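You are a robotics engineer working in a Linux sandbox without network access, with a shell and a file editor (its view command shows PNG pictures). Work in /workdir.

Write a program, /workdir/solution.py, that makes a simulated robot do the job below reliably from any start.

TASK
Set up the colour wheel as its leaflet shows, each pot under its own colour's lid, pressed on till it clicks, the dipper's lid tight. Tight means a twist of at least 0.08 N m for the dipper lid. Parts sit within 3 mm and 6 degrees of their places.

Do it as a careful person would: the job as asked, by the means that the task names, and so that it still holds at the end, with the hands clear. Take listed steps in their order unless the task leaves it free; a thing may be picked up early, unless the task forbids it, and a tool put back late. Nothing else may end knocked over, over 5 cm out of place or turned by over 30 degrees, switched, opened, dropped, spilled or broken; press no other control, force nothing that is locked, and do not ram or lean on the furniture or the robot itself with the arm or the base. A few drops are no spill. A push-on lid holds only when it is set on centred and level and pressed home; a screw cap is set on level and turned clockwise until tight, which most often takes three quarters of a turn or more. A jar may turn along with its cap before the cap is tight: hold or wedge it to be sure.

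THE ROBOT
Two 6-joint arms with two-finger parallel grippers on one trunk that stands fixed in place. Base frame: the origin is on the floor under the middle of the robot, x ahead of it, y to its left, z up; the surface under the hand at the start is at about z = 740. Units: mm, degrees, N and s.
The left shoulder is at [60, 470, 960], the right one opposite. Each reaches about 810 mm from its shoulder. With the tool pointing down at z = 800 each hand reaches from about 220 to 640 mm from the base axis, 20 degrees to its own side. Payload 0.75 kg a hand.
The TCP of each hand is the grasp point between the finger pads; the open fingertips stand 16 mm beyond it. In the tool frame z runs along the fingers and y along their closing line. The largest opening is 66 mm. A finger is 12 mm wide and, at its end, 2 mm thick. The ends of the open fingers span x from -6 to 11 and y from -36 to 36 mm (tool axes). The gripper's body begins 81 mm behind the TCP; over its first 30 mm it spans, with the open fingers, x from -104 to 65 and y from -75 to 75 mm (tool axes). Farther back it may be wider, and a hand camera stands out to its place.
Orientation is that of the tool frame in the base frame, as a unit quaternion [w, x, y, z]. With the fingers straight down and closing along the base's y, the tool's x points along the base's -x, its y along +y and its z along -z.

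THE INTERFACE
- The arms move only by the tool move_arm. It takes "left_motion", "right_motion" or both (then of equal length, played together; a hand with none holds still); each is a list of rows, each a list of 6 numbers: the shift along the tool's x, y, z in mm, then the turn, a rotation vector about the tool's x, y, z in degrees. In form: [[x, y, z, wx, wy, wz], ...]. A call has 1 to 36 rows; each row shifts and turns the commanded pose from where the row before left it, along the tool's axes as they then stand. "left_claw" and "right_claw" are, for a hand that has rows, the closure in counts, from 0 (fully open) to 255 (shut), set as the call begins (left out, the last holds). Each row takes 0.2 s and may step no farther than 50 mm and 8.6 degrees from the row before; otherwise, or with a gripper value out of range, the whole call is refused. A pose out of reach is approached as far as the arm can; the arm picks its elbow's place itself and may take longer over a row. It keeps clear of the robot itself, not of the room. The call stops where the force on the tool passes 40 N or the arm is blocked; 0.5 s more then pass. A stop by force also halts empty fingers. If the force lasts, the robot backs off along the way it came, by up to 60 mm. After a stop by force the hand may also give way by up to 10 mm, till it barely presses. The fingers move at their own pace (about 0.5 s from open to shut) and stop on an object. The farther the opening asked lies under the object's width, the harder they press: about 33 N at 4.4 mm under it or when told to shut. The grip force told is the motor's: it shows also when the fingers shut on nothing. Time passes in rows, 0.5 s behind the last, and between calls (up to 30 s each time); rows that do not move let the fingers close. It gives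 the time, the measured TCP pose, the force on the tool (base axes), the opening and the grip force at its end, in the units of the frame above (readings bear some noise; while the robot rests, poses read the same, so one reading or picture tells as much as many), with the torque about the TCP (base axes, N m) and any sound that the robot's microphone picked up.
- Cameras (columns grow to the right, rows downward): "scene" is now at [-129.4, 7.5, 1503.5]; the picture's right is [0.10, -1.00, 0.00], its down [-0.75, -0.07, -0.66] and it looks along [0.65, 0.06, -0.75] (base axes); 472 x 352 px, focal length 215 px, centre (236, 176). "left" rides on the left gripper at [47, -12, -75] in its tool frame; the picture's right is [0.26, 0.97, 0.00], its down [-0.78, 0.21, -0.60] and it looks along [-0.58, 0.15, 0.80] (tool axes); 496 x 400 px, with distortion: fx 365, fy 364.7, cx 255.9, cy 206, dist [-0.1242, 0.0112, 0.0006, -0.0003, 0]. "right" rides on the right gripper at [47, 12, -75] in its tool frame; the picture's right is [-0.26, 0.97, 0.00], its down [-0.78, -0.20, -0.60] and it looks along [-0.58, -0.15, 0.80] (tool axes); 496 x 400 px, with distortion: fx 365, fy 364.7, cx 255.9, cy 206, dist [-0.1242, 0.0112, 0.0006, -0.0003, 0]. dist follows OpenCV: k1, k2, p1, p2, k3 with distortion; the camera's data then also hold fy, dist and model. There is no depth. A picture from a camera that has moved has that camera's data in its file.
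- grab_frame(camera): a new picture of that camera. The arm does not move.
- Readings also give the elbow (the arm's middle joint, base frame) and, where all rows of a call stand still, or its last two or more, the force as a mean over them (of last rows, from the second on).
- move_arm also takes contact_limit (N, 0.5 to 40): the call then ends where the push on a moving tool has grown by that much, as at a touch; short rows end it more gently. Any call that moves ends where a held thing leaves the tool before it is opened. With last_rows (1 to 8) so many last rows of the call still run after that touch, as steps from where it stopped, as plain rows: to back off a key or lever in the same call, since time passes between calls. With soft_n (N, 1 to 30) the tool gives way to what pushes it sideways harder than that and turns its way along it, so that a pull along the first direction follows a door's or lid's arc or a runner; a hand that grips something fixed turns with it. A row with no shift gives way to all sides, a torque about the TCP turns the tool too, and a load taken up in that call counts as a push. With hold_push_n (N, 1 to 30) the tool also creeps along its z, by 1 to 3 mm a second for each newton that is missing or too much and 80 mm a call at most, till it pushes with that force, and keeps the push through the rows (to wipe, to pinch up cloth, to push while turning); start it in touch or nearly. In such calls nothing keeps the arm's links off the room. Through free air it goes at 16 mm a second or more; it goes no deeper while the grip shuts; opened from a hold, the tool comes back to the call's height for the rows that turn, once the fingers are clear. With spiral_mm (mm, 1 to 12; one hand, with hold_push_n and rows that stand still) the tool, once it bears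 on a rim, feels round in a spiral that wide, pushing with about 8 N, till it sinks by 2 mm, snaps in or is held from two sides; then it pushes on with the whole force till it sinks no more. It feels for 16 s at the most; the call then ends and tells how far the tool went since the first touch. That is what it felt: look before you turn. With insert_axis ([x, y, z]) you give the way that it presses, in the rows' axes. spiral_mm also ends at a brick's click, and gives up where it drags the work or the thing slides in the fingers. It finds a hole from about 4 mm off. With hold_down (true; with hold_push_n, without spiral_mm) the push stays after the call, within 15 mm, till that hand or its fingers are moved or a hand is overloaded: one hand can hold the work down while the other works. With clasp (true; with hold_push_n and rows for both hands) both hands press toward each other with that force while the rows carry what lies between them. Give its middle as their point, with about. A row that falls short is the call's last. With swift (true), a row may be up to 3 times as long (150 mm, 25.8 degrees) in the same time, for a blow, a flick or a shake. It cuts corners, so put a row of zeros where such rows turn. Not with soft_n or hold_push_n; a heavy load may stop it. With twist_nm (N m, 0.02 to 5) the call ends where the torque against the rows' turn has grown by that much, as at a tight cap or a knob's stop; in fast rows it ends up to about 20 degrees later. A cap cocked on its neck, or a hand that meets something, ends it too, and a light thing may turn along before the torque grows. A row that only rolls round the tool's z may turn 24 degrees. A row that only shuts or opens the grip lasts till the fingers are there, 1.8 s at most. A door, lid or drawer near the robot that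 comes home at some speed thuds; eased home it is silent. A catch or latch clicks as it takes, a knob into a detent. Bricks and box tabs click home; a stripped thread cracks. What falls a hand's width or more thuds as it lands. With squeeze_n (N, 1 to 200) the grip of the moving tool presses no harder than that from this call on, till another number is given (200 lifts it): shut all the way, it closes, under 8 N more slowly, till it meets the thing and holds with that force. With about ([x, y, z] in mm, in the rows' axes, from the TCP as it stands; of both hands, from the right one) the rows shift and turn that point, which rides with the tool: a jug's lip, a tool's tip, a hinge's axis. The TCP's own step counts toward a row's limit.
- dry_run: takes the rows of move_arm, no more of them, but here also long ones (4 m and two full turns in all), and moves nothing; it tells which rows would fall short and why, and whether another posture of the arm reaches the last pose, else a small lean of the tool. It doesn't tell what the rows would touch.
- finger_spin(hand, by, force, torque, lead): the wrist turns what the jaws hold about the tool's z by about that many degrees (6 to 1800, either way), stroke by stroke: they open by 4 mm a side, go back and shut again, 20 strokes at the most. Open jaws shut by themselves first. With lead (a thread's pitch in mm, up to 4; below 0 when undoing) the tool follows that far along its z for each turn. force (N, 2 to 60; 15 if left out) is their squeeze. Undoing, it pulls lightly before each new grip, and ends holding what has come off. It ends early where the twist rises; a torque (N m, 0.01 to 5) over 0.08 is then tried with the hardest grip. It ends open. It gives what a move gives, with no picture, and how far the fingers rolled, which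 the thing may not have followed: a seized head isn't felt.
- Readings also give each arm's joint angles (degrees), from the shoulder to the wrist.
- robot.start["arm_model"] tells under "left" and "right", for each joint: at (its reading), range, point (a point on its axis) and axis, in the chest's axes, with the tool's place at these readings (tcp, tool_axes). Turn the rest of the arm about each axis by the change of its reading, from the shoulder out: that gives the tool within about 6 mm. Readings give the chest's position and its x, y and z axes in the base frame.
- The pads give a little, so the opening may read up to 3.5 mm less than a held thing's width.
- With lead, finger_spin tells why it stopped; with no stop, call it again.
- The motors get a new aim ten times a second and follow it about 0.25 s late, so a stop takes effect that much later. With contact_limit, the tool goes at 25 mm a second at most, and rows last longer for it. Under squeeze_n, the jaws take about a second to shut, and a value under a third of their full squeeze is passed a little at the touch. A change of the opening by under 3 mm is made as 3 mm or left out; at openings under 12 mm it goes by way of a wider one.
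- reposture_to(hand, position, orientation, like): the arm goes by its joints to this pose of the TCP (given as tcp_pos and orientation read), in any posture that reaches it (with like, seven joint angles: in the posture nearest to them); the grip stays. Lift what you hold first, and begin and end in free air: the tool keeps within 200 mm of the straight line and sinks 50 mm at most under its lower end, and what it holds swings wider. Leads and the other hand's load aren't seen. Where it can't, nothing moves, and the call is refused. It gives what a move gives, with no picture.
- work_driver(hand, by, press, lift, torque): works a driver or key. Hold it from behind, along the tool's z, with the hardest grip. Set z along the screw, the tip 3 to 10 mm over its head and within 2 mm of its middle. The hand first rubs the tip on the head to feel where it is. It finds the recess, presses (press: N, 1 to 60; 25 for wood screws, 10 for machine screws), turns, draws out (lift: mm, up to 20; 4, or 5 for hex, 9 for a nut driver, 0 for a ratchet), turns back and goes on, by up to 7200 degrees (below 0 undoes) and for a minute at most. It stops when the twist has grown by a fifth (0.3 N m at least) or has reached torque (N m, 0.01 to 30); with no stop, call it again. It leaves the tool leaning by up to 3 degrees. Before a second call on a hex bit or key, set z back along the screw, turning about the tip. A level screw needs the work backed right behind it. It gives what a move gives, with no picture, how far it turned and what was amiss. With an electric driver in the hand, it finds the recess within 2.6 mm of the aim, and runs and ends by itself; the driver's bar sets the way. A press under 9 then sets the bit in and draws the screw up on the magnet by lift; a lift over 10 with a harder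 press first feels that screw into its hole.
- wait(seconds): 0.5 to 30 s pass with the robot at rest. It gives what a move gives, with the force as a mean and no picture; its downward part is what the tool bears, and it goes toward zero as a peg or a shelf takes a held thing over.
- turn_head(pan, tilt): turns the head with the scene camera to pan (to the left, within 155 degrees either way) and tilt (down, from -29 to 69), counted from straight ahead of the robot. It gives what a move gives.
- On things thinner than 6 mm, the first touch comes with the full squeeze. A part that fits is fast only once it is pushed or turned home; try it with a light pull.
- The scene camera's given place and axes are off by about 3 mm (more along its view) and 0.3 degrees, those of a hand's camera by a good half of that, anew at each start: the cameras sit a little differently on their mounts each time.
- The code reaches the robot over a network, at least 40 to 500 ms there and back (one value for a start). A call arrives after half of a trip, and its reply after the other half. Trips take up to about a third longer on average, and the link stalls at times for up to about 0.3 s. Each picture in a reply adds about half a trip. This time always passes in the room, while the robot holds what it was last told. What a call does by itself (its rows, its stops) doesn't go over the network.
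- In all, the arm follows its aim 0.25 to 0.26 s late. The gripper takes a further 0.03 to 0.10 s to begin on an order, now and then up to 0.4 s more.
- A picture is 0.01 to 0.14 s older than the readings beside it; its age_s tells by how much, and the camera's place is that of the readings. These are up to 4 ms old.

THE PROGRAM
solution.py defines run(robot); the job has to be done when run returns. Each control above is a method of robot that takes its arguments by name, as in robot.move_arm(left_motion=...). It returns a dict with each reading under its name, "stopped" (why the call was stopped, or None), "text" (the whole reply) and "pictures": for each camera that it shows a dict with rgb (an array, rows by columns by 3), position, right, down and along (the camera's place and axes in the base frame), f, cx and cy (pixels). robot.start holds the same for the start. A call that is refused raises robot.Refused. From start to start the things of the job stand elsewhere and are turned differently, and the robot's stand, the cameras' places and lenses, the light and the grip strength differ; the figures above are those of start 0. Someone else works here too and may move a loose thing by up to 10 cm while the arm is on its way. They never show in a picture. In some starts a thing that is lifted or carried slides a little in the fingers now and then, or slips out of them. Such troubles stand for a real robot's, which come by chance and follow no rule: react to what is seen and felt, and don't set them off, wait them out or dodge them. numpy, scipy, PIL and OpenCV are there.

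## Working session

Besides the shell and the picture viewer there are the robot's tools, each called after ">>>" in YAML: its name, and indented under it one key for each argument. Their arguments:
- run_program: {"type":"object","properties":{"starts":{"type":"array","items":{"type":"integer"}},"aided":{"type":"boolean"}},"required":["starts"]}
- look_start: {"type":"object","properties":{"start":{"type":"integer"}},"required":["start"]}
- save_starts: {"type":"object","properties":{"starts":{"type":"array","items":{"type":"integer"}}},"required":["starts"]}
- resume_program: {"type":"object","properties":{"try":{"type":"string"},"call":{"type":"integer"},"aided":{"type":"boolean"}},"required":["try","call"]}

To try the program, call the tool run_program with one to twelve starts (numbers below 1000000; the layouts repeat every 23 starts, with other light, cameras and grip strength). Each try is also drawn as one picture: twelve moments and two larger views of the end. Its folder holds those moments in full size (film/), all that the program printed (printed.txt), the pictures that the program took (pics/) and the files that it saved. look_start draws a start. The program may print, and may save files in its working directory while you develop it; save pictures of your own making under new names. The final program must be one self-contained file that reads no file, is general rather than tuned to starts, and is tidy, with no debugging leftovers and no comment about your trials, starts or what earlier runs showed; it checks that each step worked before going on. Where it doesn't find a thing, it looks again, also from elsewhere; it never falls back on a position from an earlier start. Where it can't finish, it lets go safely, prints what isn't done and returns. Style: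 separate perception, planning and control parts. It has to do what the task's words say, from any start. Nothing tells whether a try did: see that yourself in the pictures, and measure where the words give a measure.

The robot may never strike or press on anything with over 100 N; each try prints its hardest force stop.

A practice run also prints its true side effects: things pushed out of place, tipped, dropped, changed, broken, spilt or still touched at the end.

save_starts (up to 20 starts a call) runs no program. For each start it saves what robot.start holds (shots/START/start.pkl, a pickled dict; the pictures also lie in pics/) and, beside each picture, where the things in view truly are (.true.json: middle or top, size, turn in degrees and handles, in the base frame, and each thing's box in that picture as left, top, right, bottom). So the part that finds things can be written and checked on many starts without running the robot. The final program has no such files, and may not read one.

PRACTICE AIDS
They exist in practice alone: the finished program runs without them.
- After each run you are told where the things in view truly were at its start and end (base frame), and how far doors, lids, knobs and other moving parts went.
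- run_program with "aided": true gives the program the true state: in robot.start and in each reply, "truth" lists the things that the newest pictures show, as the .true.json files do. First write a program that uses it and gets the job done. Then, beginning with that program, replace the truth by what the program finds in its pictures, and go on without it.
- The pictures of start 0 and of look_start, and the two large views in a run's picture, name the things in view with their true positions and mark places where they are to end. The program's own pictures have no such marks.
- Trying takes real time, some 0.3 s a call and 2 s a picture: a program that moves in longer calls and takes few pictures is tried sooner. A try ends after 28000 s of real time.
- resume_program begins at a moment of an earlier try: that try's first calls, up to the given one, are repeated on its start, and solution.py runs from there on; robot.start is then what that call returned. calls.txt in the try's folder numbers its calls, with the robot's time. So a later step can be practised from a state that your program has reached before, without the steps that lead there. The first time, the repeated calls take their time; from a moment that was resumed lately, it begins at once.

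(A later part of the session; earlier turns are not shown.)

```bash
cd /workdir && cat src/b_view.py
```

```text
# ======================================================================================
# Perception: pictures and edges
# ======================================================================================

def finger_line(line, side, opening, along):
    """Tool-frame points at the fractions `along` of a line on one finger."""
    points = line[0] + np.asarray(along)[:, None] * (line[1] - line[0])
    return (points + [0.0, opening / 2, 0.0]) * [1.0, side, 1.0]


def camera_pose(picture):
    axes = np.array([picture["right"], picture["down"], picture["along"]], float).T
    return frame(nearest_rotation(axes), picture["position"])


class View:
    """A picture together with the pose of its camera."""

    def __init__(self, picture, pose):
        self.image = np.asarray(picture["rgb"], np.float32)
        self.focal = np.array([picture["f"], picture.get("fy", picture["f"])], float)
        self.centre = np.array([picture["cx"], picture["cy"]], float) - 0.5
        self.distortion = np.array(picture.get("dist", np.zeros(5)), float)
        self.pose = pose
        self.open = np.ones(self.image.shape[:2], np.float32)

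    @property
    def eye(self):
        return self.pose[:3, 3]

    def project(self, points):
        local = (points - self.eye) @ self.pose[:3, :3]
        depth = np.maximum(local[..., 2], 1e-3)
        x, y = local[..., 0] / depth, local[..., 1] / depth
        k1, k2, p1, p2, k3 = self.distortion
        r2 = np.minimum(x * x + y * y, 2.5)
        gain = 1 + r2 * (k1 + r2 * (k2 + r2 * k3))
        bent = np.stack([x * gain + 2 * p1 * x * y + p2 * (r2 + 2 * x * x),
                         y * gain + 2 * p2 * x * y + p1 * (r2 + 2 * y * y)], -1)
        return np.clip(bent * self.focal + self.centre, -1e4, 1e4)

    def rays(self, pixels):
        """Unit directions, in base axes, of the lines of sight through the pixels."""
        pixels = np.asarray(pixels, float)
        matrix = np.diag([*self.focal, 1.0])
        matrix[:2, 2] = self.centre
        flat = cv2.undistortPointsIter(pixels.reshape(-1, 1, 2), matrix, self.distortion,
                                       None, None, (3, 30, 1e-9)).reshape(pixels.shape)
        return unit(np.concatenate([flat, np.ones_like(flat[..., :1])], -1)) @ self.pose[:3, :3].T

    def on_level(self, pixels, z):
        rays = self.rays(pixels)
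        return self.eye + rays * (z - self.eye[2]) / np.minimum(rays[..., 2:], -1e-3)

    def sample(self, pixels, layer=None):
        """Values of the picture, or of a layer of its size, at a list or grid of pixels."""
        grid = np.asarray(pixels, np.float32)
        if grid.ndim == 2:
            return self.sample(grid[None], layer)[0]
        return cv2.remap(self.image if layer is None else layer, grid[..., 0], grid[..., 1],
                         cv2.INTER_LINEAR, borderMode=cv2.BORDER_CONSTANT)

    def shows(self, points):
        return self.sample(self.project(points), self.open) > 0.99

    def without(self, bodies):
        """This view with the convex outlines of some sets of points marked as covered."""
        other = copy.copy(self)
        other.open = self.open.copy()
        for points in bodies:
            if ((points - self.eye) @ self.pose[:3, 2]).min() > 20:
                hull = cv2.convexHull(np.round(self.project(points)).astype(np.int32))
                cv2.fillConvexPoly(other.open, hull, 0.0)
                cv2.polylines(other.open, [hull], True, 0.0, 3)
        return other

    def hide_fingers(self, tool, opening):
        for side in (-1, 1):
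            outline = np.vstack([finger_line(FINGER_FRONT, side, opening, np.linspace(2.8, 0, 12)),
                                 finger_line(FINGER_TIP, side, opening, [1.0, 0.0]),
                                 finger_line(FINGER_BACK, side, opening, np.linspace(0, 1.6, 12))])
            pixels = self.project(apply(tool, outline))
            corner = [pixels[0, 0] + side * 500, pixels[-1, 1] + 500]
            polygon = np.round(np.vstack([pixels, corner])).astype(np.int32)
            cv2.fillPoly(self.open, [polygon], 0.0)
            cv2.polylines(self.open, [polygon], True, 0.0, 5)


def warmth(colours):
    """High on bright wood, low on the grey mat."""
    return 1.5 * np.log(colours[..., 0] + 10) - np.log(colours[..., 2] + 10)


def edge_field(colours, seen):
    """For each point of a picture a complex number, of size 1 on a clear edge, whose angle is twice
    that of the way across the edge, counted from down the picture to its right."""
    colours = cv2.GaussianBlur(np.log(colours + 10), (0, 0), 0.7)
    slope = np.gradient(colours, axis=0) + 1j * np.gradient(colours, axis=1)
    return (slope ** 2).sum(2) / ((np.abs(slope) ** 2).sum(2) + 0.003) * cv2.erode(seen, np.ones((7, 7)))


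class Overhead:
    """A view redrawn as from straight above, on a square grid round a centre and on its level."""

    def __init__(self, view, centre, half, pitch):
        self.pitch, self.centre = pitch, centre
        self.grid = self.offsets(half) + centre
        pixels = view.project(self.grid)
        self.colours = view.sample(pixels)
        self.seen = (view.sample(pixels, view.open) > 0.99).astype(np.float32)

    def offsets(self, half):
        return square_grid(half, self.pitch)

    def mean(self, layer, zone):
        """A layer's mean over a zone round each point, and the share of the zone in view."""
        kernel = (zone / zone.sum()).astype(np.float32)
        total, cover = (cv2.filter2D(a.astype(np.float32), -1, kernel, borderType=cv2.BORDER_CONSTANT)
                        for a in (layer * self.seen, self.seen))
        return total / (cover + 1e-3), cover

    def contrast(self, layer, high, low, least=1.0):
        """How much a layer is higher in one zone than in another; it fades where less than the
        share `least` of them is in view."""
        (first, first_cover), (second, second_cover) = self.mean(layer, high), self.mean(layer, low)
        return (first - second) * np.clip(np.minimum(first_cover, second_cover) / least, 0, 1) ** 4

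    def roundness(self, inner, outer):
        """How well edges run along a ring round each point, from -1 to 1."""
        edges = edge_field(self.colours, self.seen)
        offsets = self.offsets(outer) @ [1, 1j, 0]
        zone = (np.abs(offsets) > inner) & (np.abs(offsets) < outer)
        kernel = zone * np.exp(2j * np.angle(offsets)) / zone.sum()
        return sum(cv2.filter2D(part(edges).astype(np.float32), -1, part(kernel).astype(np.float32),
                                borderType=cv2.BORDER_CONSTANT) for part in (np.real, np.imag))

    def peak(self, layer, reach=np.inf):
        """A layer's highest value within reach of the centre, and its place."""
        layer = np.where(np.abs(self.grid - self.centre).max(2) <= reach, layer, -np.inf)
        index = np.unravel_index(layer.argmax(), layer.shape)
        return layer[index], self.grid[index]


DARKER, BRIGHTER, WHITER, WARMER, ANY = range(5)


class Outline:
    """Edges expected on a body, in its own frame: points, the edges' directions there, the
    way across them, and how the picture changes when going that way."""

    def __init__(self):
        self.points, self.along, self.across = np.zeros((3, 0, 3))
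        self.change = np.zeros(0, int)

    def add(self, points, along, across, change):
        self.points = np.vstack([self.points, points])
        self.along = np.vstack([self.along, np.broadcast_to(along, points.shape)])
        self.across = np.vstack([self.across, np.broadcast_to(across, points.shape)])
        self.change = np.r_[self.change, np.full(len(points), change)]
        return self

    def add_circle(self, centre, radius, count, change, keep=None):
        points, outward = ring(radius, count)
        if keep is not None:
            points, outward = points[keep(outward)], outward[keep(outward)]
        return self.add(points + centre, np.cross(UP, outward), outward, change)


def find_edges(view, pose, outline, span):
    """Looks up to `span` pixels across each point of a posed outline for its edge.
    Gives the edges' pixels, their normals, which were in view and which were found."""
    points = apply(pose, outline.points)
    pixels = view.project(points)
    along = view.project(points + 0.05 * unit(outline.along) @ pose[:3, :3].T) - pixels
    across = view.project(points + 0.05 * outline.across @ pose[:3, :3].T) - pixels
    normals = unit(along[:, ::-1] * [1, -1])
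    normals *= np.where((normals * across).sum(1) < 0, -1, 1)[:, None]
    offsets = np.arange(-span - 3, span + 3.1, 0.5)
    probes = pixels[:, None] + offsets[None, :, None] * normals[:, None]
    clear = view.sample(probes, view.open) > 0.99
    slope = 2 * gaussian_filter1d(view.sample(probes), 2, axis=1, order=1)
    inside = view.sample(pixels - 3 * normals)
    lacking = inside.max(1, keepdims=True) - inside + 1.0
    whitening = (slope * (lacking / lacking.sum(1, keepdims=True))[:, None]).sum(2)
    choices = [-slope.mean(2), slope.mean(2), whitening, slope[..., 0] - slope[..., 2], np.sqrt((slope ** 2).mean(2))]
    strength = np.choose(outline.change[:, None], choices)
    before, middle, after = strength[:, 5:-7], strength[:, 6:-6], strength[:, 7:-5]
    peak = (middle >= before) & (middle > after) & (middle > 2.0) & clear[:, 3:-9] & clear[:, 9:-3]
    enough = np.maximum(8.0, 0.5 * np.where(peak, middle, 0).max(1, keepdims=True))
    score = np.where(peak, np.minimum(middle, enough) * np.exp(-(offsets[6:-6] / span) ** 2), 0)
    best = score.argmax(1)
    a, b, c = (s[np.arange(len(best)), best] for s in (before, middle, after))
    distance = offsets[best + 6] + 0.25 * np.clip((a - c) / np.minimum(a - 2 * b + c, -1e-6), -2, 2)
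    in_view = clear[:, len(offsets) // 2]
    return pixels + distance[:, None] * normals, normals, in_view, in_view & (score.max(1) > 0)


class Fit:
    """A fitted pose, with how many outline points were in view and how many lay on edges."""

    def __init__(self, pose, in_view, matched):
        self.pose, self.in_view, self.matched = pose, in_view, matched

    @property
    def share(self):
        return self.matched / max(self.in_view, 1)


def fit_outline(views, pose, outline, spans, doubt, prior=None, slack=0.8):
    """Fits a body's pose to the edges in one or more views, searching ever closer.
    `doubt` is the spread of the prior pose: shifts and turns along the base axes, or a matrix
    with one such step in each column.
    `outline` may be a function of the view and the pose, for edges that depend on them.
    An edge within `slack` pixels of its place counts as a match."""
    prior = pose if prior is None else prior
    stiffness = np.diag(1 / np.square(doubt)) if np.ndim(doubt) == 1 else np.linalg.inv(doubt @ doubt.T)
    in_view, errors = 0, np.zeros(0)
    for span in spans:
        sightings, in_view = [], 0
        for view in views:
            shape = outline(view, pose) if callable(outline) else outline
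            pixels, normals, visible, found = find_edges(view, pose, shape, span)
            sightings.append((view, shape.points[found], pixels[found], normals[found]))
            in_view += visible.sum()

        def misfit(trial):
            return np.concatenate([((view.project(apply(trial, points)) - pixels) * normals).sum(1)
                                   for view, points, pixels, normals in sightings])

        scale = max(0.75 * slack, span / 3)
        for _ in range(3):
            errors = misfit(pose)
            slopes = np.stack([(misfit(nudged(pose, step)) - errors) / step.sum()
                               for step in np.diag([0.01] * 3 + [1e-4] * 3)], 1)
            weights = 1 / (1 + (errors / scale) ** 2) ** 2 / (2 * scale) ** 2
            pull = slopes.T @ (weights * errors) + stiffness @ step_between(prior, pose)
            pose = nudged(pose, -np.linalg.solve(slopes.T @ (slopes * weights[:, None]) + stiffness, pull))
        errors = misfit(pose)
    return Fit(pose, in_view, int((np.abs(errors) < slack).sum()))


def doubt_of(level, height, tilt, spin):
    """Spread of a pose: mm sideways and in height, degrees of tilt and of spin."""
    return np.array([level, level, height, rad(tilt), rad(tilt), rad(spin)])


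def locate_camera(pictures, mount):
    """The camera's pose on the hand, from the fingers' outline in its (picture, opening)s."""
    views = {View(picture, mount): opening for picture, opening in pictures}

    def fingers(view, _):
        outline = Outline()
        for side in (-1, 1):
            for line, ends, across in ((FINGER_TIP, (0.2, 0.8), (0, -side, 1)),
                                       (FINGER_BACK, (0, 1), (-1, -side, 0)),
                                       (FINGER_FRONT, (0, 1), (1, 0, 1))):
                points = finger_line(line, side, views[view], np.linspace(*ends, 8))
                outline.add(points, points[1] - points[0], across, BRIGHTER)
        return outline

    fit = fit_outline(list(views), np.eye(4), fingers, (16, 10, 6, 3, 2), doubt_of(3, 3, 0.01, 0.01))
    return inverse(fit.pose) @ mount


# ======================================================================================
# Perception: the mat and the wheel
# ======================================================================================

def search_mat(view, centre):
    """The pose of the grey mat, which lies under the given point, on the wooden table."""
    plan = Overhead(view, np.r_[centre[:2], MAT_Z], 800, 6.0)
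    best = (-np.inf, None)
    for spin in rad(np.arange(-12, 13, 2)):
        off = (np.abs(plan.offsets(480) @ turn_z(spin))[..., :2] - MAT_HALF).max(2)
        score, place = plan.peak(plan.contrast(warmth(plan.colours), abs(off - 14) < 12, abs(off + 14) < 12, 0.5), 300)
        best = max(best, (score, frame(turn_z(spin), place)), key=lambda found: found[0])
    return best[1]


def mat_outline():
    outline = Outline()
    for outward in direction(np.arange(4) * np.pi / 2):
        along = np.cross(UP, outward)
        spread = np.abs(along[:2]) @ MAT_HALF - 15
        outline.add(outward * np.r_[MAT_HALF, 0.0] + np.arange(-spread, spread, 12)[:, None] * along, along, outward, WARMER)
    return outline


def well_direction(colour):
    """Direction of a colour's well in the wheel's frame, whose x points at the yellow dot."""
    return direction(-COLOURS.index(colour) * np.pi / 4)


def wheel_outline(empty_wells=COLOURS, empty_socket=True, dots=True):
    outline = Outline().add_circle(0.0, WHEEL_RADIUS, 160, DARKER)
    for colour in empty_wells:
        outline.add_circle(WELL_RING * well_direction(colour), WELL_RADIUS, 36, BRIGHTER)
    for colour in DOTTED if dots else ():
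        outline.add_circle(DOT_RING * well_direction(colour), DOT_RADIUS, 20, ANY)
    for normal in direction(np.pi / 6 + np.arange(6 if empty_socket else 0) * np.pi / 3):
        along = np.cross(UP, normal)
        outline.add(SOCKET_APOTHEM * normal + np.linspace(-11, 11, 10)[:, None] * along,
                    along, normal, BRIGHTER)
    return outline


def search_wheel(view, guess, reach, empty_wells=COLOURS):
    """Finds the bright wheel and its dark wells within `reach` of a guessed pose and within a
    sixteenth of a turn.  Gives its pose and its contrast, about 1 at best."""
    plan = Overhead(view, guess[:3, 3], reach + WHEEL_RADIUS + 14, 1.5)
    light = np.log(plan.colours.mean(2) + 10)
    wood = (plan.colours[..., 0] > 1.15 * plan.colours[..., 2]).astype(np.float32)
    radius = np.linalg.norm(plan.offsets(23), axis=2)
    well = (np.tanh(2 * plan.contrast(light, abs(radius - 20) < 2.5, radius < 14))
            * plan.mean(wood, radius < 22.5)[0] ** 4)
    radius = np.linalg.norm(plan.offsets(WHEEL_RADIUS + 14), axis=2) - WHEEL_RADIUS
    rim = np.tanh(4 * plan.contrast(warmth(plan.colours), abs(radius + 7) < 5, abs(radius - 8) < 5, least=0.3))
    best = (-np.inf, guess)
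    for spin in rad(np.arange(-21, 24, 3)):
        rotation = turn_z(spin) @ guess[:3, :3]
        shifts = [np.round(WELL_RING / plan.pitch * rotation @ well_direction(c)).astype(int) for c in empty_wells]
        total = (3 * rim + sum(np.roll(well, -shift[:2], (0, 1)) for shift in shifts)) / (3 + len(shifts))
        score, place = plan.peak(total - 0.02 * abs(spin), reach)
        best = max(best, (score, frame(rotation, place)), key=lambda found: found[0])
    return best[1], best[0]


def orient_wheel(views, pose):
    """Turns a wheel pose by eighths so that its x points at the yellow dot."""
    spots = np.vstack([np.zeros((1, 3)), ring(2.5, 6)[0]])
    tints = np.zeros((8, 3))
    for view in views:
        for index, colour in enumerate(COLOURS):
            dot = apply(pose, DOT_RING * well_direction(colour) + spots)
            wood = apply(pose, DOT_RING * turn_z(0.2) @ well_direction(colour) + spots)
            if view.shows(np.vstack([dot, wood])).all():
                dot, wood = (np.log(view.sample(view.project(p)).mean(0) + 10) for p in (dot, wood))
                tints[index] += dot - wood
    tints -= tints.mean(1, keepdims=True)
    expected = {"yellow": (0.3, 0.5, -0.8), "red": (0.8, -0.6, -0.2), "blue": (-0.6, -0.2, 0.8)}
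    scores = [sum(tints[(COLOURS.index(colour) + k) % 8] @ expected[colour] for colour in DOTTED)
              for k in range(8)]
    return pose @ frame(turn_z(-np.argmax(scores) * np.pi / 4), 0.0)


def sight_bare_wheel(view, guess, oriented):
    """The empty wheel's pose as a camera sees it whose own pose is far from sure; None if it
    isn't there.  Unless the guess is `oriented`, its turn is found from the dots."""
    doubt = doubt_of(10, 10, 5, 5)
    pose, contrast = search_wheel(view, guess, 140)
    if contrast < 0.3:
        return None
    pose = fit_outline([view], pose, wheel_outline(empty_socket=False, dots=False), (14, 10, 6, 4), doubt).pose
    fit = fit_outline([view], pose if oriented else orient_wheel([view], pose), wheel_outline(), (8, 5, 3, 2), doubt)
    return fit.pose if fit.matched > 120 and fit.share > 0.55 else None


ArmModel = namedtuple("ArmModel", "chain mount sightings")
ARM_DOUBT = np.r_[rad([1.0, 0.6, 0.6, 2.5, 2.0, 4.0]), [1.5] * 3, 1.2, 1.2, 0.4, [0.3] * 3, rad([0.2] * 3)]


def fit_arms(models, wheel):
    """Fits the errors of one arm or both to their sightings of the wheel, each being joint angles
    and the wheel's pose as seen from the camera.  Gives each arm's true chain and camera mount,
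    the wheel's pose and the greatest misfit in mm."""
    spread = np.r_[doubt_of(30, 0.2, 0.05, 10), np.tile(ARM_DOUBT, len(models))]
    weights = np.outer([2.5 / max(1.0, np.linalg.norm(seen[:3, 3]) / 200)
                        for model in models for _, seen in model.sightings], [1, 1, 1, 150, 150, 150])

    def unpack(scaled):
        errors = scaled * spread
        return ([(model.chain.corrected(own[:12]), nudged(model.mount, own[12:]))
                 for model, own in zip(models, errors[6:].reshape(len(models), -1))], nudged(wheel, errors[:6]))

    def steps(scaled):
        truths, true_wheel = unpack(scaled)
        return np.array([step_between(true_wheel, chain.pose(angles) @ mount @ seen)
                         for model, (chain, mount) in zip(models, truths) for angles, seen in model.sightings])

    best = least_squares(lambda scaled: np.r_[scaled, (steps(scaled) * weights).ravel()], np.zeros(len(spread)),
                         method="lm", xtol=1e-4, ftol=1e-4).x
    return (*unpack(best), np.abs(steps(best)[:, :3]).max())
```

```bash
cd /workdir && cat src/c_parts.py src/c_tumbled.py
```

```text
# ======================================================================================
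# Perception: the parts
# ======================================================================================

HUES = np.array([53.0, 22.0, 1.0, 329.0, 270.0, 229.0, 183.0, 104.0])
SWINGS = rad([5, -5, 10, -10, 16, -16, 23, -23, 31, -31])

Sighting = namedtuple("Sighting", "part eye pose quality")


def facing(view, pose):
    """The camera as seen from a part: its direction across the part's axis, and the sine of its
    height above the part's top."""
    toward = unit(apply(inverse(pose), view.eye))
    return unit(toward * [1, 1, 0]), toward[2]


def silhouette(view, pose, radius, top, bottom, change):
    """The edges of a cylinder about a part's axis that stand against what lies behind it."""
    eye, outline = apply(inverse(pose), view.eye), Outline()
    points, outward = ring(radius, 60)
    for height, way in ((top, 1), (bottom, -1)):
        keep = (outward @ eye > radius) != (way * (eye[2] - height) > 0)
        outline.add(points[keep] + height * UP, np.cross(UP, outward[keep]), outward[keep] + way * UP, change)
    if np.hypot(*eye[:2]) > abs(eye[2]):
        for out in direction(heading(eye) + np.array([1, -1]) * np.arccos(radius / np.hypot(*eye[:2]))):
            outline.add(radius * out + np.arange(bottom + 2, top - 1, 2.0)[:, None] * UP, UP, out, change)
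    return outline


def pot_outline(view, pose):
    """The paint's edge in the top, which blur draws in from afar; for a pot that lies or is seen
    from low down, also the edges round its side."""
    if overturned(pose):
        return silhouette(view, pose, PAINT_RADIUS, -NECK_HEIGHT, -PAINT_DEPTH, ANY)
    near, rise = facing(view, pose)
    outline, lying = Outline(), tilt_of(pose) > rad(45)
    if rise > (0.3 if lying else 0.15):
        outline.add_circle(0.0, POT.face - 0.0025 * max(0.0, np.linalg.norm(pose[:3, 3] - view.eye) - 140), 48, WHITER)
    if lying or rise <= 0.15:
        side = np.cross(UP, near)
        angles = rad(np.linspace(-60, 60, 16))[:, None]
        arc = near * np.cos(angles) + side * np.sin(angles)
        outline.add(NECK_RADIUS * arc - NECK_HEIGHT * UP, np.cross(UP, arc), UP, WHITER)
        if rise < 0.6:
            outline.add(PAINT_RADIUS * arc - PAINT_DEPTH * UP, np.cross(UP, arc), -UP, WHITER)
            for out in (side, -side):
                outline.add(PAINT_RADIUS * out + near - np.linspace(9, 29, 14)[:, None] * UP, UP, out, WHITER)
    return outline


def lid_outline(view, pose):
    """The edge of the coloured top; for a lid that is tipped far, also those of its white body."""
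    _, rise = facing(view, pose)
    outline = Outline() if tilt_of(pose) < rad(45) else silhouette(view, pose, LID.radius, 0.0, -LID.height, ANY)
    if rise < -0.3:
        outline.add_circle(-LID.height * UP, HOLLOW_RADIUS, 48, BRIGHTER)
    return outline.add_circle(0.0, LID.face, 48, WHITER) if rise > 0.15 else outline


def lying_dipper_outline(view, pose):
    """The rim, the sides of the body, and the edges of those flats of the foot that face the camera."""
    near, rise = facing(view, pose)
    outline = Outline().add_circle(0.0, RIM_RADII[1], 40, ANY, lambda outward: (outward @ near > 0) | (rise > 0.1))
    for out in (np.cross(UP, near), np.cross(near, UP)):
        outline.add(DIPPER.width / 2 * out + 2 * near - np.linspace(9, 32, 8)[:, None] * UP, UP, out, ANY)
    for normal in direction(np.arange(6) * np.pi / 3):
        along, foot = np.cross(UP, normal), HEX_APOTHEM * normal - DIPPER.height * UP
        if normal @ unit(apply(inverse(pose), view.eye) - foot) > 0.1:
            for height in HEX_HEIGHTS:
                outline.add(foot + height * UP + np.linspace(-11, 11, 8)[:, None] * along, along, UP, ANY)
            for end in HEX_APOTHEM * np.tan(np.pi / 6) * np.array([along, -along]):
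                outline.add(foot + end + np.linspace(4, 13, 4)[:, None] * UP, UP, end, ANY)
    return outline


def dipper_outline(view, pose):
    """The edges of the rim and, from close by, of the shoulder under it."""
    if lies(pose):
        return lying_dipper_outline(view, pose)
    near, _ = facing(view, pose)
    close = np.linalg.norm(pose[:3, 3] - view.eye) < 110
    return (Outline().add_circle(0.0, RIM_RADII[0], 60, ANY)
            .add_circle(0.0, RIM_RADII[1], 60, ANY, lambda outward: (outward @ near < 0.0) | close)
            .add_circle(-SHOULDER_DEPTH * UP, DIPPER.width / 2, 60, ANY, lambda outward: (outward @ near > 0.4) & close))


def cap_outline(view, pose):
    return silhouette(view, pose, CAP.radius, 0.0, 0.5 - CAP.height, BRIGHTER)


OUTLINES = {POT: pot_outline, LID: lid_outline, DIPPER: dipper_outline, CAP: cap_outline}


def fit_part(view, kind, guess, reach, doubt=None):
    """Fits a part that is within `reach` mm of a guessed pose; without a doubt, a resting one."""
    scale = view.focal[0] / np.linalg.norm(guess[:3, 3] - view.eye)
    spans = [round(reach * scale / 1.7 ** k) for k in range(6) if reach * scale / 1.7 ** k > 3] + [3, 2]
    slack = scale * (1.0 if kind.height > kind.radius and tilt_of(guess) > rad(45) else 0.35)
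    doubt = resting_doubt(guess) if doubt is None else doubt
    return fit_outline([view], guess, OUTLINES[kind], spans, doubt, slack=max(1.0, slack))


def resting_doubt(pose):
    """How far from a guess a part may be that lies, leans or stands."""
    if lies(pose):
        return doubt_of(5, 0.5, 0.5, 15)
    return doubt_of(5, 3, 6, 0.01) if tilt_of(pose) > rad(4) else doubt_of(5, 0.5, 0.3, 0.01)


def ways_to_rest(view, table, kind, pixel):
    """The poses in which a part's top could show round a pixel: upright or, for a lid, leaning
    down from an edge."""
    ways = []
    for level in (WHEEL_Z, MAT_Z, TABLE_Z):
        top = view.on_level(pixel, level + kind.height)
        if table.floor(top, 4.0) >= level >= table.floor(top, kind.radius - 10):
            ways.append(frame(np.eye(3), top))
    points, outward = ring(kind.radius + 4, 24)
    levels = table.floor(view.on_level(pixel, MAT_Z + kind.height / 2) + points)
    if kind.height < kind.radius and np.ptp(levels) > 0:
        downhill = unit((levels.mean() - levels) @ outward)
        ways.append(stance(view.on_level(pixel, levels.min() + kind.height + kind.radius / 2.3), UP + 0.6 * downhill))
    return ways


def colours_at(view, pose, points):
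    """The picture's colours at those points of a part that are in view."""
    points = apply(pose, points)
    return view.sample(view.project(points))[view.shows(points)]


def hsv_of(colour):
    return cv2.cvtColor(np.float32([[colour]]), cv2.COLOR_RGB2HSV)[0, 0]


def colour_index(hue):
    return np.abs(wrap(np.asarray(hue)[..., None] - HUES, 360)).argmin(-1)


def paint_and_white(view, kind, pose):
    """Colours seen on a pot's or lid's paint, and on its white rim."""
    near, rise = facing(view, pose)
    if rise > 0.5 or kind is LID:
        return colours_at(view, pose, ring(8.0, 16)[0]), colours_at(view, pose, ring(1.09 * kind.face, 24)[0])
    arc = np.array([turn_z(angle) @ near for angle in rad(np.arange(-40, 41, 10))])
    return (colours_at(view, pose, PAINT_RADIUS * arc - 18 * UP), colours_at(view, pose, NECK_RADIUS * arc - 3 * UP))


def colour_of(view, kind, pose):
    """The colour of a pot or lid in that pose; None unless paint lies beside white there."""
    paint, white = paint_and_white(view, kind, pose)
    if min(len(paint), len(white)) < 4:
        return None
    paint, white = np.median(paint, 0), white[white.min(1).argsort()[-len(white) // 3]]
    (hue, saturation, _), tinge = hsv_of(paint), hsv_of(white)[1]
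    if saturation > 0.14 and tinge < min(0.3, 0.6 * saturation) and white.min() > max(120, paint.min() + 30):
        return COLOURS[colour_index(hue)]
    return None


def kind_by_rim(view, pose, face):
    """Whether a coloured top of that radius has a lid's broad white rim or a pot's narrow one."""
    paint, *rim = (colours_at(view, pose, ring(share * face, 32)[0]).min(1) for share in (0.7, 1.06, 1.12, 1.18))
    white = np.percentile(np.concatenate(rim), 90)
    return POT if white - np.percentile(rim[-1], 35) > 0.26 * (white - np.median(paint)) else LID


def patches(view, masks, areas, level):
    """Middles, in pixels, of the compact patches in some masks whose area in mm² is in a range."""
    found = []
    for mask in masks:
        _, _, stats, middles = cv2.connectedComponentsWithStats((mask & (view.open > 0)).astype(np.uint8), connectivity=4)
        compact = (stats[:, 4] > 80) & (stats[:, 4] > 0.45 * stats[:, 2] * stats[:, 3])
        for size, middle in zip(stats[1:, 4][compact[1:]], middles[1:][compact[1:]]):
            sight = view.on_level(middle, level) - view.eye
            area = size * (sight @ view.pose[:3, 2] / view.focal[0]) ** 2
            if areas[0] < area < areas[1] and all(np.linalg.norm(middle - other) > 4 for other in found):
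                found.append(middle)
    return found


def standing_at(view, table, pixel, height):
    """The point on a pixel's line of sight that is that high above what lies under it."""
    for level in (WHEEL_Z, MAT_Z, TABLE_Z):
        point = view.on_level(pixel, level + height)
        if table.floor(point) >= level:
            return point


def sight_standing(view, table, pixel):
    """Sightings of a pot or lid whose top shows round a pixel."""
    found = []
    for kind in (POT, LID):
        for guess in ways_to_rest(view, table, kind, pixel):
            fit = fit_part(view, kind, guess, 4.0)
            colour = colour_of(view, kind, fit.pose) if fit.in_view > 42 and fit.share > 0.65 else None
            if colour and kind_by_rim(view, fit.pose, kind.face) is kind:
                found.append(Sighting(Part(kind, colour), view.eye, fit.pose, fit.share))
    return found


def sight_lying(view, table, pixel):
    """Sightings of a lying pot whose side shows round a pixel."""
    middle = standing_at(view, table, pixel, POT.radius)
    axes = direction(rad(np.arange(0, 360, 5)))
    around = view.sample(view.project(middle + 8 * UP + np.arange(12.0, 22.0)[:, None, None] * axes))
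    whiteness = (2 * around.min(2) - around.max(2)).max(0)
    axis = axes[gaussian_filter1d(whiteness, 4, mode="wrap").argmax()]
    fit = fit_part(view, POT, stance(middle + 22 * axis, axis), 5.0)
    colour = colour_of(view, POT, fit.pose) if fit.matched > 36 and fit.share > 0.65 else None
    return [Sighting(Part(POT, colour), view.eye, fit.pose, 0.6 * fit.share)] if colour else []


def sight_painted(view, table):
    """The pots and lids in a view."""
    hue, saturation, value = cv2.split(cv2.cvtColor(cv2.GaussianBlur(view.image, (0, 0), 0.7), cv2.COLOR_RGB2HSV))
    index = np.where(value > 40, colour_index(np.arange(361))[hue.astype(int)], -1)
    masks = [(index == k) & (saturation > least) for least in (0.62, 0.48, 0.34, 0.22, 0.13) for k in range(len(HUES))]
    found = []
    for pixel in patches(view, masks, (200, 1300), WHEEL_Z):
        if table.holds(view.on_level(pixel, WHEEL_Z)):
            found += sight_standing(view, table, pixel) or sight_lying(view, table, pixel)
    return found


def sight_cap(view, table):
    """Sightings of the black lid."""
    value = cv2.GaussianBlur(view.image, (0, 0), 1.0).max(2)
    found = []
    for pixel in patches(view, [value < most for most in (60, 80, 100, 120)], (1100, 3000), MAT_Z):
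        middle = standing_at(view, table, pixel, CAP.height / 2)
        if table.holds(middle):
            fit = fit_part(view, CAP, frame(np.eye(3), middle + CAP.height / 2 * UP), 6.0, doubt_of(5, 1, 5, 0.01))
            if fit.matched > 28 and fit.share > 0.6:
                found.append(Sighting(THE_CAP, view.eye, fit.pose, fit.matched / 56))
    return found


def search_rim(view, centre, reach):
    """The likeliest place for the dipper's rim near a centre and on its level: a round edge about
    a bright, colourless inside.  Gives its score, about 0.7 at best, and the place."""
    plan = Overhead(view, centre, reach + 32, 0.6)
    radius = np.linalg.norm(plan.offsets(30), axis=2)
    brighter = plan.contrast(np.log(plan.colours.min(2) + 10), radius < 17, abs(radius - 25) < 4, 0.7)
    tinge = plan.mean(1 - plan.colours.min(2) / (plan.colours.max(2) + 1), radius < 10)[0]
    likely = np.clip(0.8 + 4 * brighter, 0, 1) * np.clip(2.8 - 10 * tinge, 0, 1)
    return plan.peak(plan.roundness(18.2, 20.6) * np.maximum(likely, 0.8 * (reach < 20)), reach)


def sight_dipper(view, table):
    score, middle = search_rim(view, view.on_level(view.centre, MAT_Z + DIPPER.height), 140)
    if score < 0.42 or not table.holds(middle):
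        return []
    guess = frame(np.eye(3), standing_at(view, table, view.project(middle), DIPPER.height))
    return [Sighting(THE_DIPPER, view.eye, fit_part(view, DIPPER, guess, 1.0).pose, score)]


def search_lying_dipper(view, table, centre):
    """The likeliest poses of a dipper that lies near a centre: edges run along its outline there."""
    edges = edge_field(view.image, view.open)
    edges = cv2.GaussianBlur(np.dstack([edges.real, edges.imag]), (0, 0), 1.5)
    found, offsets = [], square_grid(20, 2.0).reshape(-1, 3)
    for middle in centre + square_grid(120, 40.0).reshape(-1, 3):
        middle[2] = table.floor(middle) + HEX_APOTHEM
        shifts = view.project(middle + offsets) - view.project(middle)
        for axis in direction(rad(np.arange(0, 360, 10))):
            pose = stance(middle + DIPPER.height / 2 * axis, axis)
            outline = lying_dipper_outline(view, pose)
            pixels, ahead = (view.project(apply(pose, outline.points + step * outline.along)) for step in (0.0, 0.1))
            across = (unit(ahead - pixels) @ [1, -1j]) ** 2
            scores = ((view.sample(pixels + shifts[:, None], edges) @ [1, -1j]) * across).real.mean(1)
            found.append((scores.max(), shifted(pose, offsets[scores.argmax()])))
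    return [pose for _, pose in sorted(found, key=lambda one: -one[0])[:8]]


def sight_parts(view, table):
    """Sightings of the parts that aren't seated yet."""
    view = view.without([apply(table.wheel @ seat, part_shape(part.kind)) for part, seat in table.seated.items()])
    found = sight_painted(view, table)
    found += [] if THE_CAP in table.seated else sight_cap(view, table)
    found += [] if THE_DIPPER in table.seated else sight_dipper(view, table)
    return [sighting for sighting in found if sighting.part not in table.seated]


def mistaken(sighting, poses):
    """Whether a sighting shows the top of another part, of the same colour, whose pose is known."""
    sight = unit(sighting.pose[:3, 3] - sighting.eye)
    return any(part != sighting.part and part.colour == sighting.part.colour
               and np.linalg.norm(np.cross(sight, pose[:3, 3] - sighting.eye)) < 10 for part, pose in poses.items())


def agree(sightings):
    """The pose of each part on which most sightings agree."""
    def support(one):
        return one.quality / 2 + sum(other.quality for other in sightings if other.part == one.part
                                     and np.linalg.norm(other.pose[:3, 3] - one.pose[:3, 3]) < 8
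                                     and angle_between(other.pose[:3, 2], one.pose[:3, 2]) < rad(15))

    poses = {}
    for sighting in sorted(sightings, key=support, reverse=True):
        if sighting.part not in poses and not mistaken(sighting, poses):
            poses[sighting.part] = sighting.pose
    return poses


def bears_colour(view, part, pose):
    """Whether a part's own colour shows where it would in that pose, as it is or in the light on its rim."""
    if not part.colour:
        return True
    paint, white = paint_and_white(view, part.kind, pose)
    hues = [hsv_of(paint.mean(0) / light)[0] for light in (1.0, white.max(0, initial=1.0))] if len(paint) else []
    return any(abs(wrap(hue - HUES[COLOURS.index(part.colour)], 360)) < 35 for hue in hues)


def best_fit(view, part, guesses, doubt):
    """The pose of a part that is close to the first guess or else to another; None if it isn't."""
    fits = []
    for guess in guesses:
        fits.append(fit_part(view, part.kind, guess, 2.0 if part.kind is DIPPER else 4.0, doubt))
        if fits[0].share > 0.8 or fits[-1].share > 0.9:
            break
    fit = max(fits, key=lambda fit: fit.matched * (1.08 if fit is fits[0] else 1.0))
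    if angle_between(fit.pose[:3, 2], guesses[0][:3, 2]) > rad(4):
        fit = fit_part(view, part.kind, fit.pose, 1.0, doubt)
    return fit.pose if fit.matched >= 18 and fit.share > 0.55 and bears_colour(view, part, fit.pose) else None


def recognise(view, part, guess, doubt=None):
    """The pose of a part that is expected within about 8 mm of a guess; None if it isn't there."""
    if part.kind is DIPPER and not lies(guess):
        score, middle = search_rim(view, guess[:3, 3], 8)
        return fit_part(view, DIPPER, frame(guess[:3, :3], middle), 1.0, doubt).pose if score > 0.25 else None
    return best_fit(view, part, [guess, *(shifted(guess, offset) for offset in ring(6.0, 6)[0])], doubt)


def recognise_held(view, part, tool, guess):
    """The pose of a part between the fingers.  They centre it, but it may have slid along them or
    swung about the line between the pads.  None if it isn't seen."""
    pinch = apply(tool, TIP - [0.0, 0.0, part.kind.inset + 2])
    forward = np.cross(tool[:3, 1], UP)
    guesses = [shifted(guess, ahead * forward - slide * UP) for ahead in (0.0, 3.0, -3.0) for slide in (0.0, 3.0, 6.0, 9.0)]
    guesses += [frame(turn(swing * tool[:3, 1]), pinch) @ shifted(guess, -pinch) for swing in SWINGS]
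    doubt = np.kron(np.eye(2), guess[:3, :3] @ turn_z(heading(guess[:3, :3].T @ tool[:3, 1])))
    return best_fit(view, part, guesses, doubt * np.r_[1.0, 3.0, 3.0, rad([1.0 if part.kind is DIPPER else 2.0, 0.8, 0.01])])


def triangulate(views, part, guess):
    """The pose of a part whose height and tilt aren't known, from a guess made in the first of
    several views; None if they agree on none."""
    def fit_from(start, spans):
        return fit_outline(views, start, OUTLINES[part.kind], spans, doubt_of(4, 4, 10, 0.01), slack=1.0)

    def best_from(starts):
        return max((fit_from(start, (9, 6, 4, 3, 2)) for start in starts), key=lambda fit: fit.matched).pose

    sight = guess[:3, 3] - views[0].eye
    offsets = [*(rise * sight / sight[2] for rise in range(-16, 37, 4)), *ring(6.0, 6)[0], *ring(11.0, 10)[0]]
    pose = best_from(shifted(guess, offset) for offset in offsets)
    for _ in range(2):
        pose = best_from([pose, *(stance(pose[:3, 3], UP + lean) for lean in ring(0.3, 8)[0])])
    fit = fit_from(pose, (4, 3, 2))
    shows = sum(bears_colour(view, part, fit.pose) for view in views)
    return fit.pose if fit.matched > 50 and fit.share > 0.6 and shows > 1 else None


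def fit_lying_dipper(views, guesses):
    """The pose of a lying dipper on which several close views agree; None if there is none near the guesses."""
    fit = max((fit_outline(views, guess, lying_dipper_outline, (9, 6, 4, 3, 2), doubt_of(5, 1, 1.5, 15), slack=1.2)
               for guess in guesses), key=lambda fit: fit.matched)
    return fit.pose if fit.matched > 80 and fit.share > 0.47 else None


def orient_dipper(sights):
    """The heading of a flat of the dipper's foot, from (view, pose)s of the standing dipper."""
    spins = rad(np.arange(0, 60, 0.5))
    normals = direction(spins[:, None] + np.arange(6) * np.pi / 3)[:, :, None]
    edges = HEX_APOTHEM * normals + np.linspace(-12, 12, 12)[:, None] * np.cross(UP, normals)
    scores = np.zeros(len(spins))
    for view, pose in sights:
        near = normals @ unit((view.eye - pose[:3, 3]) * [1, 1, 0]) > 0.1
        for height in HEX_HEIGHTS:
            points = pose[:3, 3] + edges + (height - DIPPER.height) * UP
            inside, outside = (view.sample(view.project(points + step * normals).reshape(len(spins), -1, 2)).mean(2)
                               for step in (-0.7, 0.7))
            drop = np.tanh(5 * np.log((inside + 10) / (outside + 10))).reshape(points.shape[:3])
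            scores += (drop * near * view.shows(points.reshape(len(spins), -1, 3)).reshape(drop.shape)).sum((1, 2))
    return spins[gaussian_filter1d(scores, 3, mode="wrap").argmax()]


# ======================================================================================
# Perception: a part that may rest in any way
# ======================================================================================

AXES = np.vstack([UP, -UP, *(np.sin(tilt) * ring(1.0, round(24 * np.sin(tilt)))[0] + np.cos(tilt) * UP
                             for tilt in rad(np.arange(15, 166, 15)))])


def edge_support(view, edges, outline, pose, shifts):
    """How well a view's edges run along a posed outline, summed over it, for each of some shifts in pixels."""
    pixels, ahead = (view.project(apply(pose, outline.points + step * outline.along)) for step in (0.0, 0.1))
    across = (unit(ahead - pixels) @ [1, -1j]) ** 2
    weights = np.c_[across.real, across.imag].ravel().astype(np.float32)
    return view.sample(np.float32(pixels) + np.float32(shifts)[:, None], edges).reshape(len(shifts), -1) @ weights


def likely_poses(views, kind, middles, axes, offsets):
    """For each of some middles and axes of a part, the pose at one of the offsets that the edges in the
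    views support best; the likeliest first."""
    fields = [cv2.GaussianBlur(np.dstack([field.real, field.imag]).astype(np.float32), (0, 0), 1.5)
              for field in (edge_field(view.image, view.open) for view in views)]
    found = []
    for middle in middles:
        shifts = [view.project(middle + offsets) - view.project(middle) for view in views]
        for axis in axes:
            pose = stance(middle + kind.height / 2 * axis, axis)
            outlines = [OUTLINES[kind](view, pose) for view in views]
            support = sum(edge_support(view, edges, outline, pose, shift)
                          for view, edges, outline, shift in zip(views, fields, outlines, shifts) if len(outline.points))
            found.append((np.max(support) / (sum(len(outline.points) for outline in outlines) + 20),
                          shifted(pose, offsets[np.argmax(support)])))
    return [pose for _, pose in sorted(found, key=lambda one: -one[0])]


def skin(kind):
    """Patches on a pot or a lid: their points, their normals and whether they are coloured."""
    def end(radius, height, way, coloured):
        return ring(radius, 12, height)[0], np.tile(way * UP, (12, 1)), coloured

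    if kind is LID:
        return (end(4, 0, 1, True), end(9, 0, 1, True), end(14.5, 0, 1, False), (*ring(LID.radius, 24, -5.0), False),
                end(4, -LID.height, -1, False), end(9, -LID.height, -1, False), end(15, -LID.height, -1, False))
    return (end(4, 0, 1, True), end(8, 0, 1, True), (*ring(NECK_RADIUS, 36, -3.0), False),
            (*ring(PAINT_RADIUS, 24, -10.0), True), (*ring(PAINT_RADIUS, 24, -19.0), True), end(9, -PAINT_DEPTH, -1, True))


def colour_share(views, part, pose):
    """The share of a pot's or lid's surface that shows its colour, or white, where it should."""
    right = []
    for view in views:
        eye = apply(inverse(pose), view.eye)
        for points, normals, coloured in skin(part.kind):
            facing_us = (unit(eye - points) * normals).sum(1) > 0.25
            for colour in colours_at(view, pose, points[facing_us]) if facing_us.any() else ():
                hue, saturation, value = hsv_of(colour)
                own = saturation > 0.25 and abs(wrap(hue - HUES[COLOURS.index(part.colour)], 360)) < 25
                right.append(own if coloured else saturation < 0.3 and value > 80)
    return np.sum(right) / (len(right) + 1)


def hollowness(view, pose):
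    """How much the shade changes from the middle of the dipper lid's end that faces a camera to its far wall."""
    near, rise = facing(view, pose)
    far = np.array([turn_z(angle) @ -near for angle in rad(np.arange(-50, 51, 10))])
    shades = [colours_at(view, pose, radius * far - (rise < 0) * CAP.height * UP) for radius in (8.0, 13.0, 18.0, 19.5)]
    return np.ptp([np.log(np.median(shade) + 5) for shade in shades]) if min(map(len, shades)) > 3 and abs(rise) > 0.3 else np.nan


def find_pose(views, part, middle):
    """The pose of a part whose middle is within about 20 mm of a point and which may be turned any way;
    None if the views agree on none."""
    def merit(fit):
        return fit.matched * fit.share * (colour_share(views, part, fit.pose) ** 2 if part.colour else 1.0)

    kind = part.kind
    offsets = np.vstack([square_grid(21, 3.0).reshape(-1, 3) + rise * UP for rise in range(-18, 25, 3)])
    guesses = likely_poses(views, kind, [middle], AXES[AXES[:, 2] > (-0.1 if kind is DIPPER else -2)], offsets)
    fits = [fit_outline(views, guess, OUTLINES[kind], (8, 5, 3, 2), doubt_of(4, 4, 10, 10), slack=1.2) for guess in guesses[:16]]
    return max(fits, key=merit)
```

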